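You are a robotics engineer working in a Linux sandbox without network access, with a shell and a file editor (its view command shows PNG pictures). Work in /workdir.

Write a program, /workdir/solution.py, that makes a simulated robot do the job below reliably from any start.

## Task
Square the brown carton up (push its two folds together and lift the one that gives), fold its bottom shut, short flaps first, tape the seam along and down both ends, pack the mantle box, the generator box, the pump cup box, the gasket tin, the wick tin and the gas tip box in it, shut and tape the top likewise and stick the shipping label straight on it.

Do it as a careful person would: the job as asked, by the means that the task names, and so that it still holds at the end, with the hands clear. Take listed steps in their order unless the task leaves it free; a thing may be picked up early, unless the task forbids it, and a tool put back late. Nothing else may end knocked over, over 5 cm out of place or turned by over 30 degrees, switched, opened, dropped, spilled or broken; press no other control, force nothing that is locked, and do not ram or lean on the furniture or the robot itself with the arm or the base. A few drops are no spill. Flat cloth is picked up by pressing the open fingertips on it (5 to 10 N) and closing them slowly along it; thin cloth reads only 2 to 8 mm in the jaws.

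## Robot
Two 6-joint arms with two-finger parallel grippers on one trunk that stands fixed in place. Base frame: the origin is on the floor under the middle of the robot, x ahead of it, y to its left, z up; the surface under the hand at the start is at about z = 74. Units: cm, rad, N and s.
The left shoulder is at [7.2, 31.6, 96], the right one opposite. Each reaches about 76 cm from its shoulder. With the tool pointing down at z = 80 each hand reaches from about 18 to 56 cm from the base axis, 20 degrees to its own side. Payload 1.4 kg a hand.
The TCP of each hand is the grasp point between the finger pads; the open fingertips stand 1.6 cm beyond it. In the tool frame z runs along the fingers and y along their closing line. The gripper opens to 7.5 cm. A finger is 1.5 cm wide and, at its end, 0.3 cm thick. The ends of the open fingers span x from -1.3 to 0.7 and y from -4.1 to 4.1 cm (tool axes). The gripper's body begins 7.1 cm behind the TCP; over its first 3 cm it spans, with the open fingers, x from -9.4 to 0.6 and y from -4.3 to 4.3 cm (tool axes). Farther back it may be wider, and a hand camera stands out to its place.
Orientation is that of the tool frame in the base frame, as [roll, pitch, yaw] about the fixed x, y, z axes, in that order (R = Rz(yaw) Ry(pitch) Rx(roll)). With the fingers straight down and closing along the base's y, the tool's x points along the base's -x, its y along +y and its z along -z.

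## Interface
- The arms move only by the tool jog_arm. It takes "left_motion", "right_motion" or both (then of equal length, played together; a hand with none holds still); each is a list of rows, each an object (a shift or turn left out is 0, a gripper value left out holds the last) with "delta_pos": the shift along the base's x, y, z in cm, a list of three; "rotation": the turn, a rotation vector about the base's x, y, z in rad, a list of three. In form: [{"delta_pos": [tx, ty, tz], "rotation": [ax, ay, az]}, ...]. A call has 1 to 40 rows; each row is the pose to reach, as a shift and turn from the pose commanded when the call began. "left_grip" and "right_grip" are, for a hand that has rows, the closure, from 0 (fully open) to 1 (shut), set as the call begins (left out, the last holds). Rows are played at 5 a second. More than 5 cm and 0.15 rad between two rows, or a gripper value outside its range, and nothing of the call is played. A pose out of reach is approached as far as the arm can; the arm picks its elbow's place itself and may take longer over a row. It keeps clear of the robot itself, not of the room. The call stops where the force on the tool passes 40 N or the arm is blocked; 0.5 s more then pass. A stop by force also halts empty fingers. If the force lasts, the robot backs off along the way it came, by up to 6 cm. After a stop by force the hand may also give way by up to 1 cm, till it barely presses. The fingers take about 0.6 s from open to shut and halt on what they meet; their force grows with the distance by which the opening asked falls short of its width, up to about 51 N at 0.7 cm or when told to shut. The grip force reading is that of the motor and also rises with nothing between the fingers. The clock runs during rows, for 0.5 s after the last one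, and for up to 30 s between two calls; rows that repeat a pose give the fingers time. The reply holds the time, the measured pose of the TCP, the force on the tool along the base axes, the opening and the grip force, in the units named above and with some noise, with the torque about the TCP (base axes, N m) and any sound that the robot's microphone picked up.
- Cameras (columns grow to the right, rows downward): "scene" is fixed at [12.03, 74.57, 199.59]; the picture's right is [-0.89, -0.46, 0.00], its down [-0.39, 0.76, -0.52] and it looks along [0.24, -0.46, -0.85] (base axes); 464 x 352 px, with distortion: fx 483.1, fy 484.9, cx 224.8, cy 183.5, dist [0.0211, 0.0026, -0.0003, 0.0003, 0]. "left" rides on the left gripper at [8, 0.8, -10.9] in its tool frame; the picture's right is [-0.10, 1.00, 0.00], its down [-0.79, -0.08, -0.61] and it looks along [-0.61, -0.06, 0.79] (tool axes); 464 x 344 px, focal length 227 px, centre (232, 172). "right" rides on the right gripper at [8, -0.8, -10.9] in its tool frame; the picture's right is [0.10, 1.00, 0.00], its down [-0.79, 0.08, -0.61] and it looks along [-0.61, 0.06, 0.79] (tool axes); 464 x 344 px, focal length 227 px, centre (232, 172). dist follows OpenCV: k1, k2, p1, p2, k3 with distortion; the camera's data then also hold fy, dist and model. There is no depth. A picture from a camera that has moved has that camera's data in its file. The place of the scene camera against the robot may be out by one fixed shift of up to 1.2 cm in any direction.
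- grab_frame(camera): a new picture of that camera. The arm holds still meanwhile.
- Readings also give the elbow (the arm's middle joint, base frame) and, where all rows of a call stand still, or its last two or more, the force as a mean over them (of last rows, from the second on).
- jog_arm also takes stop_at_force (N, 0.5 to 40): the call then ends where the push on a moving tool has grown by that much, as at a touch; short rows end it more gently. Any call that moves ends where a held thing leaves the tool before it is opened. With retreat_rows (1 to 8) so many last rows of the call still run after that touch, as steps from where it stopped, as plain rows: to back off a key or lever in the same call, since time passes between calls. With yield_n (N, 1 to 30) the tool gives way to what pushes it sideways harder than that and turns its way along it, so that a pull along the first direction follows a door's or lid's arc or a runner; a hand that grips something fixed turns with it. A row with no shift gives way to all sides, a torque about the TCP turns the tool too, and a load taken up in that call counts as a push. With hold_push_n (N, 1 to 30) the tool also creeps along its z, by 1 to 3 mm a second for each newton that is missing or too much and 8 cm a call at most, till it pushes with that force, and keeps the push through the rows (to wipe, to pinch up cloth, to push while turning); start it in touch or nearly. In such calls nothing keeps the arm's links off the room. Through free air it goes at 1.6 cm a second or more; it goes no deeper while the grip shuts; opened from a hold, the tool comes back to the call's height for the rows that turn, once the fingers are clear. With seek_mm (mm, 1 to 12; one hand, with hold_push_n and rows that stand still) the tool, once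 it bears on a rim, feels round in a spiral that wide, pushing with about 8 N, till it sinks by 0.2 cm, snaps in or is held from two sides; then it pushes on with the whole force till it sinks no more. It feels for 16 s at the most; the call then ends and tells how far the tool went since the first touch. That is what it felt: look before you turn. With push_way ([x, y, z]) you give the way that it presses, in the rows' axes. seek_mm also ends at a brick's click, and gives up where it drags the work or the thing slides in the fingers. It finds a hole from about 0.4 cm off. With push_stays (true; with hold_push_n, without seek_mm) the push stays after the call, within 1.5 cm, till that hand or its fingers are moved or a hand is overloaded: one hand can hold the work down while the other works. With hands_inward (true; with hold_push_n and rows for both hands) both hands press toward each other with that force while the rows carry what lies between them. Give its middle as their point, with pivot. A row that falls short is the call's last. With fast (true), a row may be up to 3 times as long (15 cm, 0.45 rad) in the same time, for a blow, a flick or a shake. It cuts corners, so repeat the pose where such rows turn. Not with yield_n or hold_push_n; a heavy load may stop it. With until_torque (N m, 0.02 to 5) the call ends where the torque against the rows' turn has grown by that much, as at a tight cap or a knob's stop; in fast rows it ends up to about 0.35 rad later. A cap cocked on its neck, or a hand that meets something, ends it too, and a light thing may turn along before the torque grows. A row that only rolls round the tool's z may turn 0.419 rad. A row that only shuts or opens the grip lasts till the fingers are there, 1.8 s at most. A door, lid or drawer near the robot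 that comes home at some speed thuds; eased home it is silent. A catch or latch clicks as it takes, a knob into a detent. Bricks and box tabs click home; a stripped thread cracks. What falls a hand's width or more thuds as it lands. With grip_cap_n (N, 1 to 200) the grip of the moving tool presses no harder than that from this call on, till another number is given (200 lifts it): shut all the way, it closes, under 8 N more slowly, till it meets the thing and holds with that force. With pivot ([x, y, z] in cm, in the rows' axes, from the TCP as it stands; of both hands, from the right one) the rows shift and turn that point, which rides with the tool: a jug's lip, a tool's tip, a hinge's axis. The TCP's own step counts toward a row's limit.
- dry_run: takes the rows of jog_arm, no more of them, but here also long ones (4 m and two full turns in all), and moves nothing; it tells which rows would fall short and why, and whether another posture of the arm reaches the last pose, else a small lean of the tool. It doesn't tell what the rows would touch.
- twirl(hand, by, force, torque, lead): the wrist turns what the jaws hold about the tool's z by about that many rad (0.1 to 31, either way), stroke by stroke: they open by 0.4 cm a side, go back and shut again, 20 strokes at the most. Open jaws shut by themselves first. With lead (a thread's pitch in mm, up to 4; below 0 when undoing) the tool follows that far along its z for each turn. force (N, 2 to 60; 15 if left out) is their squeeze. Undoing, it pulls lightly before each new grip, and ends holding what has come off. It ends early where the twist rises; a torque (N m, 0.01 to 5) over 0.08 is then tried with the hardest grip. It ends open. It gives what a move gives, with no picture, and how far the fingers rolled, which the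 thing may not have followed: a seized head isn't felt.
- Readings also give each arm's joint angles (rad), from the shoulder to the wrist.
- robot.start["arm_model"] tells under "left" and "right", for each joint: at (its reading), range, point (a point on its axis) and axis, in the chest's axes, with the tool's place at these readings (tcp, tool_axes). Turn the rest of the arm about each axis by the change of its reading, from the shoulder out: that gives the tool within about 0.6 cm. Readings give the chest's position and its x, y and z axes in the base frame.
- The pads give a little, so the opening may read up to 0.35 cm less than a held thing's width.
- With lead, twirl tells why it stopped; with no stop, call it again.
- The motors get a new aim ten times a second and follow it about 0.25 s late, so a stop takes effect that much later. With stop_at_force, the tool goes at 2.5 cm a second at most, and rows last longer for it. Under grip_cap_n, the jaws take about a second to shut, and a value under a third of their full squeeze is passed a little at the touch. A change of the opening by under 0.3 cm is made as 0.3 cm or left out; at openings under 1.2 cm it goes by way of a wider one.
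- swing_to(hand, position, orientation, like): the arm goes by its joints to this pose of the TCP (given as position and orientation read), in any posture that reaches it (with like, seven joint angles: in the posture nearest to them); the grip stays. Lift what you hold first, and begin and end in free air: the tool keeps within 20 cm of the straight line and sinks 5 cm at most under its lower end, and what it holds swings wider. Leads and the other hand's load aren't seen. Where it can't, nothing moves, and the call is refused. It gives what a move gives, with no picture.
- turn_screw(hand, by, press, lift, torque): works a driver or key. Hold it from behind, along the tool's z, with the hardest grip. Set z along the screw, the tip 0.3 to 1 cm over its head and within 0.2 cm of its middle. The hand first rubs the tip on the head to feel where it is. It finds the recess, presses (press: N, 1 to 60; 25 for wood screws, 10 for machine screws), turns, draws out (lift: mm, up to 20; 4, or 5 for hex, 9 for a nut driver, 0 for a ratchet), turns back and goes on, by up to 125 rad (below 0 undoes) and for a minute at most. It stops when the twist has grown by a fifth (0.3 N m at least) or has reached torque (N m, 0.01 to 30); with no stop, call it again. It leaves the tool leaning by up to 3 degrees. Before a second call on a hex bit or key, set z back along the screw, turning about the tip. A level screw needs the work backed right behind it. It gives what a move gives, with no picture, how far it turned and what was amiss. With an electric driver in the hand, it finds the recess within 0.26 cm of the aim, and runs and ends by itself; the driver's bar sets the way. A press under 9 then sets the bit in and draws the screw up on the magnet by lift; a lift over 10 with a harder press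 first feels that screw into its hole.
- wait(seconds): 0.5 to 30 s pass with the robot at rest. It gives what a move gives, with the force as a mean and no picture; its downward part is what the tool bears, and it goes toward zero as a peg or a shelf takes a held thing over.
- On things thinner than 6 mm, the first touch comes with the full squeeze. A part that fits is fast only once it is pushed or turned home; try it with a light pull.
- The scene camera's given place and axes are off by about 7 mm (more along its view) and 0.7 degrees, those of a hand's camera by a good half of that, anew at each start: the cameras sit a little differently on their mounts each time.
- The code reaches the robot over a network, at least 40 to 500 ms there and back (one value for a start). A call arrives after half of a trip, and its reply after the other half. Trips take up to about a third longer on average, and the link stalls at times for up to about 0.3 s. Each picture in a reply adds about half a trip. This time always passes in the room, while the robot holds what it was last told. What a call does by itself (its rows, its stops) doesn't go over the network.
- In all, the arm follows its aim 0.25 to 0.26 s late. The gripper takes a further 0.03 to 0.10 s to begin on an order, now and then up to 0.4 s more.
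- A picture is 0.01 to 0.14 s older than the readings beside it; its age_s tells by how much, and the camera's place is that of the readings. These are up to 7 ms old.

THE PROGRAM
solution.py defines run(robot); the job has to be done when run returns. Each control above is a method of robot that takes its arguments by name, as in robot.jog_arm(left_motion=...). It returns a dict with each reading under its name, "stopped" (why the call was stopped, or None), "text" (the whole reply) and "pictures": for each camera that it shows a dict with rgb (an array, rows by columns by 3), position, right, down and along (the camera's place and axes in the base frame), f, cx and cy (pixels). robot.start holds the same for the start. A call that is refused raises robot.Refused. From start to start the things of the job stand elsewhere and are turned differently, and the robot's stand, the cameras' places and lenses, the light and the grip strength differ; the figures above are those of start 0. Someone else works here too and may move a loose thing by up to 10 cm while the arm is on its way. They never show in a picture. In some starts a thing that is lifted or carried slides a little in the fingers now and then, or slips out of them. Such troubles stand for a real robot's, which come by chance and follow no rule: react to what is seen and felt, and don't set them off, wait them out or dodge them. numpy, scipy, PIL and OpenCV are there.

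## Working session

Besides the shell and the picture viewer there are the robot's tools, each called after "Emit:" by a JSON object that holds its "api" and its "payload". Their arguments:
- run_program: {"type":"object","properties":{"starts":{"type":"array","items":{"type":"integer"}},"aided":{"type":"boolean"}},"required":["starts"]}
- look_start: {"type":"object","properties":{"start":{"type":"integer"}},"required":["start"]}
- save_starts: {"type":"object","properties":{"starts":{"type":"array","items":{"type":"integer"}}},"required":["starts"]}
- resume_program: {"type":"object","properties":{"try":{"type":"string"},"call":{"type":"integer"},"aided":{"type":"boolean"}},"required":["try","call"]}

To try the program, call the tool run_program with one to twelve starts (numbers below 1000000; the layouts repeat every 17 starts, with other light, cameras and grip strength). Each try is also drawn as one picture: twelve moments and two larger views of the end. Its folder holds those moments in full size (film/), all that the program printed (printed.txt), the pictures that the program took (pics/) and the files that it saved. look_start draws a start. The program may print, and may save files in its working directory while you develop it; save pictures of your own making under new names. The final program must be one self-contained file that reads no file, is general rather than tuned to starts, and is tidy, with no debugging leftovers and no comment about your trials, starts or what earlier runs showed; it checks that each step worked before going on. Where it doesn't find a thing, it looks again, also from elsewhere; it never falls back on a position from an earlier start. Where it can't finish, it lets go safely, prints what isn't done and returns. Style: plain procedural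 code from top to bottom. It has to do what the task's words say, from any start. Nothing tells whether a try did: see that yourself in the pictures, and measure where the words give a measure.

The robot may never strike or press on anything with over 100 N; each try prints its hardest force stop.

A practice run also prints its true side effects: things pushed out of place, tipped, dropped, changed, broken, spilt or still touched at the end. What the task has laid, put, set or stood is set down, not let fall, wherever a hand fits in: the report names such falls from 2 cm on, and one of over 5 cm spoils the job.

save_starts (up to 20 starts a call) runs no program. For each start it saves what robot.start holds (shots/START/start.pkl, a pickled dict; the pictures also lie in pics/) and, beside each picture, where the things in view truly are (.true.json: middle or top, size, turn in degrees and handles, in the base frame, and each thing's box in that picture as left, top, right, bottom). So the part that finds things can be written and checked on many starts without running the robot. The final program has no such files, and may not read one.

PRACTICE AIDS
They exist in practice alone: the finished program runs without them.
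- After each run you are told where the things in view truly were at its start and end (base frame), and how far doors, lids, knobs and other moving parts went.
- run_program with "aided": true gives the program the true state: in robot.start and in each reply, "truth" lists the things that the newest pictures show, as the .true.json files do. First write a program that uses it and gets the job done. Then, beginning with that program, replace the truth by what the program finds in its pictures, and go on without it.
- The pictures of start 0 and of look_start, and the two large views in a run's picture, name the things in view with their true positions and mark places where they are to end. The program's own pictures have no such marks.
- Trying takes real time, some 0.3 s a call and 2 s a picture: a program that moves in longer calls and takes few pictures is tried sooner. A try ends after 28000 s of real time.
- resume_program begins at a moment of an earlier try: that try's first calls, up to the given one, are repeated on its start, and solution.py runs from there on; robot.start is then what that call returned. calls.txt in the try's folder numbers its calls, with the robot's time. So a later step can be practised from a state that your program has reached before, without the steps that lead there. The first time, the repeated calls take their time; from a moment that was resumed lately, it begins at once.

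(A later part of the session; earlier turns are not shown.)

```bash
cd /workdir; ls; wc -l p/*.py
```

```text
__pycache__
an1.py
an10.py
an11.py
an12.py
an13.py
an14.py
an15.py
an16.py
an17.py
an18.py
an2.py
an3.py
an4.py
an5.py
an6.py
an7.py
an8.py
an9.py
build.py
c0.py
c1.py
c2.py
c3.py
c4.py
c5.py
col.py
cset.py
d1.py
dev.py
dry2.pkl
e1.png
e1.py
e10.py
e11.py
e12.py
e13.py
e14.py
e15.py
e16.py
e17.py
e2.png
e2.py
e20.py
e3.py
e30.png
e4.py
e45.png
e5.py
e6.py
e60.png
e7.py
e8.py
e9.py
extra.py
fake.py
fake_extra.py
fk.sh
h.png
h0.png
h1.png
j_cal.py
job.py
job_a.py
job_b.py
kin.py
lay.py
lc.sh
lg.py
lg.sh
lib0.py
lib1.py
lib2.py
mk.py
mk.sh
mont.py
mosaic.py
off.py
ov.py
p
par.sh
pic.py
pics
rows.py
runs
shots
solution.py
start0
sub.py
t.py
t0.png
t1.png
t2.png
t2.py
t3.png
v
warp.py
  206 p/p1_geometry.py
  168 p/p2_motion.py
  163 p/p3_views.py
  178 p/p4_fit.py
   76 p/p5_things.py
  186 p/p6_job.py
  205 p/p7_fold.py
  143 p/p8_tape.py
  162 p/p9_pack.py
   55 p/pa_label.py
    4 p/pz_run.py
 1546 total
```

```bash
cd /workdir; cat p/p1_geometry.py p/p2_motion.py
```

```text
"""Set up a flat carton, tape its bottom, pack the order, tape its top and label it.

Lengths are in cm, forces in N, angles in degrees (joint angles in rad). A pose is a point and a matrix whose
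columns are the tool's axes; a waypoint is a pose, optionally with the force that the hand is to exert there.
"""
import math
import re

import cv2
import numpy as np

X, Y, Z = np.eye(3)
ZERO = np.zeros(3)
SIDE = {'left': 1.0, 'right': -1.0}
TABLE = 74.0
BOARD = 75.2                      # top of the two boards
HALF_LENGTH, HALF_WIDTH, HEIGHT = 11.0, 7.5, 10.1      # inside of the carton
FLAP, CARD = 7.5, 0.35


class Trouble(Exception):
    """A step did not work."""


# ---------------------------------------------------------------- geometry

def vec(*values):
    return np.array(values, float)


def unit(v):
    return v / np.linalg.norm(v)


def level(v):
    return v * (1, 1, 0)


def sin(degrees):
    return math.sin(math.radians(degrees))


def cos(degrees):
    return math.cos(math.radians(degrees))


def cross(a, b):
    return vec(a[1] * b[2] - a[2] * b[1], a[2] * b[0] - a[0] * b[2], a[0] * b[1] - a[1] * b[0])


def rotation(vector):
    return cv2.Rodrigues(np.asarray(vector, float))[0]


def turn(axis, degrees):
    return rotation(unit(axis) * math.radians(degrees))


def between(A, B):
    """Rotation vector that takes the axes A to the axes B."""
    return cv2.Rodrigues(B @ A.T)[0].ravel()


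def tool(z, x):
    """Axes with the given z, and with x as near to the given one as can be."""
    z = unit(z)
    x = unit(x - z * (x @ z))
    return np.array([x, cross(z, x), z]).T


def tilted(toward, degrees):
    """Straight down, leant toward a level direction."""
    return toward * sin(degrees) - Z * cos(degrees)


def direction(degrees):
    return vec(cos(degrees), sin(degrees), 0)


def heading(v):
    return math.degrees(math.atan2(v[1], v[0]))


def wrapped(angle, period=360):
    return (angle + period / 2) % period - period / 2


# ---------------------------------------------------------------- the arms

LOW = vec(-2.58, -1.536, 0.27, -1.536, 0.035, -2.06)
HIGH = vec(3.02, 2.06, 3.054, 1.536, 3.107, 2.06)
UPPER_ARM, FOREARM, FOREARM_ANGLE = 26.4, math.hypot(24.5, 6), math.atan2(6, 24.5)
FLANGE = np.array([-Z, Y, X]).T
STIFFNESS = vec(80, 80, 80, 10, 10, 10)                      # of the motors, N m / rad
FRICTION = vec(4.5, 13, 9, 5, 5, 7) / 1000                   # lag that it causes, rad
FLEX = np.radians([0.06, 0.06, 0.05, 0.25, 0.75, 0.65])      # give behind the encoders, rad / N m
PLAY = np.radians([0, 0.06, 0.02, 0.16, 0.15, 0.06])
LINK_WEIGHTS = vec(14.4, 9.6, 4.6, 3.9, 7.4)
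HAND_CAPSULES = np.array([[4.01, -6.49, -3.39, -8.55, 5.74, -0.46, 0.21], [-4.43, 0.57, -7.07, -2.34, 0.46, -16.74, 0.73],
                          [3.52, 1.25, -8.02, 11.33, 0.02, -11.65, 0.6], [-6, -10.24, -11.95, -0.4, 7.65, -9.77, 0.85],
                          [1.47, -1.59, 7.25, -6.7, -4.31, -4.29, 0.54], [-10.36, -5.82, -10.33, -13.29, 4.26, -13.87, 0.59]])

joint_error = {hand: np.zeros(6) for hand in SIDE}           # true angle less its reading, found by calibrate()
base_error = {hand: ZERO for hand in SIDE}                   # shift of the whole arm, likewise
mount_error = {hand: np.zeros(6) for hand in SIDE}           # shift and turn of the hand's camera, likewise


def shoulder(hand):
    return vec(6, 30 * SIDE[hand], 96) + base_error[hand]


def outward(hand, p):
    return unit(level(p - shoulder(hand)))


def forward(hand, q):
    """TCP, tool axes, and a point on and the axis of each joint."""
    s = SIDE[hand]
    chain = [(shoulder(hand), -s * Z, q[0]), (2 * X, Y, q[1]), (UPPER_ARM * Z, Y, q[2] - math.pi / 2),
             (vec(24.5, 0, 6), Y, q[3]), (7.4 * X, s * Z, q[4] - math.pi / 2), (ZERO, -s * X, q[5])]
    p, R, points, axes = ZERO, np.eye(3), [], []
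    for offset, axis, angle in chain:
        p = p + R @ offset
        points.append(p)
        axes.append(R @ axis)
        R = R @ rotation(axis * angle)
    return p + R @ vec(16.63, 0, -4.4), R @ FLANGE, np.array(points), np.array(axes)


def inverse(hand, p, R):
    """Joint angles for a pose; the elbow's goes on below its limit where the pose is too far."""
    s = SIDE[hand]
    d = p - 16.63 * R[:, 2] - 4.4 * R[:, 0] - shoulder(hand)
    swing = math.atan2(d[1], d[0])
    M = rotation(-swing * Z) @ R @ FLANGE.T
    pitch = math.atan2(-M[2, 0], M[0, 0])
    r, z = math.hypot(d[0], d[1]) - 2 - 7.4 * math.cos(pitch), d[2] + 7.4 * math.sin(pitch)
    c = (r * r + z * z - UPPER_ARM ** 2 - FOREARM ** 2) / (2 * UPPER_ARM * FOREARM)
    bend = math.acos(max(c, -1)) if c < 1 else 3 * (1 - c)
    lift = math.atan2(r, z) - math.atan2(FOREARM * math.sin(bend), UPPER_ARM + FOREARM * math.cos(bend))
    elbow = bend + FOREARM_ANGLE
    return vec(-s * swing, lift, elbow, wrapped(pitch - lift - elbow + math.pi / 2, 2 * math.pi),
               math.pi / 2 + s * math.asin(min(1, max(-1, M[1, 0]))), -s * math.atan2(-M[1, 2], M[1, 1]))


def jacobian(hand, q):
    """Joint torques per unit of force (N) and torque (N m) at the TCP."""
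    p, _, points, axes = forward(hand, q)
    return np.hstack([np.cross(axes, p - points) / 100, axes])


def own_weight(hand, q):
    """Joint torques from the arm's weight."""
    p, R, points, axes = forward(hand, q)
    centres = np.vstack([(points[1:4] + points[2:5]) / 2, points[4], p + R @ vec(-3.5, 0, -10)])
    moments = (centres - points[:, None]) * (np.triu(np.ones((6, 5)), -1) * LINK_WEIGHTS)[..., None]
    return (axes * np.cross(moments.sum(1), -Z)).sum(1) / 100


def give(torques):
    return FLEX * torques + PLAY * np.tanh(torques / 0.05)


def stand_room(hand, q):
    """How far the camera and the wrist stay off the robot's stand, beyond what the controller insists on."""
    p, R, points, _ = forward(hand, q)
    parts = np.vstack([p + R @ vec(8, 0, -10.9), points[3:5]]) - base_error[hand]
    return (np.hypot(np.maximum(parts[:, 0] - 14.7, 0), np.maximum(parts[:, 2] - 85, 0)) - (4.3, 6.3, 5.4)).min()


def margin(hand, p, R, *_):
    """How far a pose stays inside the joints' ranges and off the robot's stand, in rad or tens of cm."""
    q = inverse(hand, p, R)
    read = q - joint_error[hand]
    joints = np.minimum(np.minimum(q, read) - LOW, HIGH - np.maximum(q, read))
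    joints[2] *= 0.25 if joints[2] > 0 else 1
    return min(joints.min(), stand_room(hand, read) / 10)


def lean(hand, p, R, wanted=0.09):
    """The axes R, leant away from the shoulder by as little as it takes to reach p."""
    axis, options = cross(outward(hand, p), Z), []
    for angle in range(0, 62, 2):
        room = margin(hand, p, turn(axis, angle) @ R)
        options.append((min(room, wanted) - 0.0015 * angle, angle))
        if room > wanted:
            break
    return turn(axis, max(options)[1]) @ R


def clearance(poses):
    """Room between the two arms, at commanded poses, beyond what the controller insists on."""
    parts = []
    for hand, (p, R, *_) in poses.items():
        p, joints = p - base_error[hand], forward(hand, inverse(hand, p, R))[2] - base_error[hand]
        mirror = vec(1, SIDE[hand], 1)
        parts.append((np.vstack([p + HAND_CAPSULES[:, :3] * mirror @ R.T, joints[1:4]]),
                      np.vstack([p + HAND_CAPSULES[:, 3:6] * mirror @ R.T, joints[2:5]]),
                      np.r_[HAND_CAPSULES[:, 6], 5.72, 4.06, 2.71]))
    (a, b, r1), (c, d, r2) = parts
    u, v, w = (b - a)[:, None], d - c, a[:, None] - c
    uu, uv, vv, uw, vw = ((m * n).sum(-1) for m, n in ((u, u), (u, v), (v, v), (u, w), (v, w)))
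    s = np.clip((uv * vw - vv * uw) / (uu * vv - uv * uv + 1e-9), 0, 1)
    t = np.clip((uv * s + vw) / vv, 0, 1)
    s = np.clip((uv * t - uw) / uu, 0, 1)
    return (np.linalg.norm(w + s[..., None] * u - t[..., None] * v, axis=-1) - r1[:, None] - r2).min()


# ---------------------------------------------------------------- moving

OPEN = 7.5
MOST_LAG = 7.0                    # farther behind its command than this, an arm soon counts as blocked
TIP = vec(-0.3, 0, 1.55)          # end of the shut fingers, in the tool's axes
link = {}                         # the robot and its newest reply
heard = []                        # sounds that the robot has reported
command, aim = {}, {}             # per hand: the pose last commanded, and the true waypoint that it was to bring about
lag, bias = {}, {}                # per hand: joint angles added to commands against friction and what else is missed
load = {hand: (0, ZERO, ZERO) for hand in SIDE}              # weight held, its centre, and the point that does the pushing
borne = {hand: 0.0 for hand in SIDE}                         # as much of that weight as the hand has taken up


def readings(hand):
    return np.delete(link['reply'][hand + '_joint angles'], 2)


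def width(hand):
    return link['reply'][hand + '_gripper_width']


def torques(hand, q, R, force):
    """What the joints give to exert a force and bear the load."""
    _, centre, tip = load[hand]
    weight = borne[hand] * Z
    return jacobian(hand, q) @ np.r_[force + weight, (cross(R @ centre, weight) + cross(R @ tip, force)) / 100]


def strain(hand):
    """Joint torques as the motors' lag behind their command shows them."""
    behind = inverse(hand, *command[hand]) - readings(hand)
    return STIFFNESS * (behind - np.clip(behind, -0.7 * FRICTION, 0.7 * FRICTION))


def pose(hand):
    """Where the hand truly is."""
    q = readings(hand)
    return forward(hand, q + joint_error[hand] + give(own_weight(hand, q) - strain(hand)))[:2]


def effort(hand):
    """The force that the hand exerts."""
    q = readings(hand)
    R = forward(hand, q)[1]
    idle = torques(hand, q, R, ZERO)
    J = np.array([torques(hand, q, R, axis) - idle for axis in np.eye(3)]).T
    doubt = STIFFNESS * FRICTION
    return np.linalg.lstsq(J / doubt[:, None], (strain(hand) - idle) / doubt, rcond=None)[0]


def restart(hand):
    """Take the hand's present pose as its command, as the robot does after a stop."""
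    command[hand] = forward(hand, readings(hand))[:2]
    aim[hand] = pose(hand) + (ZERO,)
    lag[hand], bias[hand], borne[hand] = np.zeros(6), np.zeros(6), 0.0


def blend(a, b, part):
    """The pose or waypoint that lies a part of the way from a to b."""
    return (a[0] + part * (b[0] - a[0]), rotation(part * between(a[1], b[1])) @ a[1],
            *[f + part * (g - f) for f, g in zip(a[2:], b[2:])])


def divide(start, goals, shift, angle):
    """Steps from start through the goals (each a pose or waypoint per hand), none longer than given."""
    steps = []
    for goal in goals:
        count = math.ceil(max(1e-6, *[max(np.linalg.norm(b[0] - a[0]) / shift, np.linalg.norm(between(a[1], b[1])) / angle,
                                          *[np.linalg.norm(g - f) / 1.8 for f, g in zip(a[2:], b[2:])])
                                      for a, b in ((start[hand], goal[hand]) for hand in goal)]))
        steps += [{hand: blend(start[hand], goal[hand], k / count) for hand in goal} for k in range(1, count + 1)]
        start = goal
    return steps


def command_for(hand, waypoint):
    """The pose to command next so that the soft arm truly comes to the waypoint."""
    p, R, force = waypoint
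    q = inverse(hand, p, R)
    lag[hand] = np.clip(lag[hand] + 4 * (q - inverse(hand, *aim[hand][:2])), -FRICTION, FRICTION)
    borne[hand] += np.clip(load[hand][0] - borne[hand], -0.7, 0.7)
    aim[hand] = waypoint
    given = torques(hand, q, R, force)
    given *= MOST_LAG / max(MOST_LAG, 100 * np.linalg.norm(jacobian(hand, q)[:, :3].T @ (given / STIFFNESS)))
    q = q - joint_error[hand] - give(own_weight(hand, q) - given) + given / STIFFNESS + lag[hand] + bias[hand]
    return forward(hand, np.clip(q, LOW + 0.005, HIGH - 0.005))[:2]


def move(paths, step=2.6, angle=0.08, jaws=None, hold=0, **options):
    """Take one hand or both through as many waypoints each. Tells whether they got through without a stop."""
    goals = [{hand: (*w, ZERO)[:3] for hand, w in zip(paths, ways)} for ways in zip(*paths.values())]
    steps = divide(aim, goals, step, angle)
    if min(margin(hand, *w) for one in steps for hand, w in one.items()) < -0.12:
        raise Trouble('a pose is out of reach')
    poses = [{hand: command_for(hand, w) for hand, w in one.items()} for one in steps + steps[-1:] * hold]
    poses = divide(command, poses, 4.8, 0.145)
    for first in range(0, len(poses), 40):
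        call = dict(options, **{hand + '_grip': float(1 - opening / OPEN) for hand, opening in (jaws or {}).items()})
        for hand in paths:
            p, R = command[hand]
            call[hand + '_motion'] = [{'delta_pos': (one[hand][0] - p).tolist(), 'rotation': between(R, one[hand][1]).tolist()}
                                      for one in poses[first:first + 40]]
        reply = link['reply'] = link['robot'].jog_arm(**call)
        command.update(poses[first:first + 40][-1])
        heard.extend(re.findall(r'\w+', reply['text'].partition('heard:')[2].partition('\n')[0]))
        if reply['stopped']:
            for hand in SIDE:
                restart(hand)
            return False
        if 'row %d:' % len(poses[first:first + 40]) in reply['text']:
            for hand in paths:
                if hand + ' hand out of reach' in reply['text']:
                    restart(hand)
            return False
    return True


def go(hand, *waypoints, jaws=None, **options):
    return move({hand: waypoints}, jaws=None if jaws is None else {hand: jaws}, **options)


def grip(hand, opening, hold=3, **options):
    return go(hand, aim[hand], jaws=opening, hold=hold, **options)


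def settle(hand, tolerance=0.12):
    """In free air, correct what the hand has fallen short of its aim."""
    for _ in range(2):
        p, R = pose(hand)
        if np.linalg.norm(p - aim[hand][0]) < tolerance:
            return
        miss = inverse(hand, *aim[hand][:2]) - inverse(hand, p, R)
        push = np.where(np.abs(miss) > 0.002, np.sign(miss) * FRICTION, lag[hand])
        bias[hand] = bias[hand] + np.where(push * lag[hand] > 0, miss, 0)
        lag[hand] = push
        go(hand, aim[hand], hold=1)


def tipped(p, R, force=ZERO):
    """The waypoint that puts the fingertips, or the middle between them, at p."""
    return p - R @ TIP, R, force


def leaning(hand, p, R, force=ZERO):
    """The same, with the axes leant as far as reaching there takes."""
    return tipped(p, lean(hand, p - R @ TIP, R), force)


def both(*stages, **options):
    """Move both hands; each stage is a function that gives a hand's waypoint."""
    return move({hand: [stage(hand) for stage in stages] for hand in SIDE}, **options)


def by_joints(hand, *poses, count=6):
    """Waypoints from the first of the poses through the others, evenly spaced in the joints."""
    angles = [inverse(hand, *one[:2]) for one in poses]
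    return [forward(hand, a + (b - a) * k / count)[:2] for a, b in zip(angles, angles[1:]) for k in range(1, count + 1)]


def parked(hand):
    return vec(32, 28 * SIDE[hand], 103), tool(vec(0.35, -0.2 * SIDE[hand], -1), -X)


def swing(goals, **options):
    """Move hands quickly by their joints; goals holds as many poses for each."""
    return move({hand: by_joints(hand, aim[hand], *poses) for hand, poses in goals.items()}, step=3.5, angle=0.12, **options)
```

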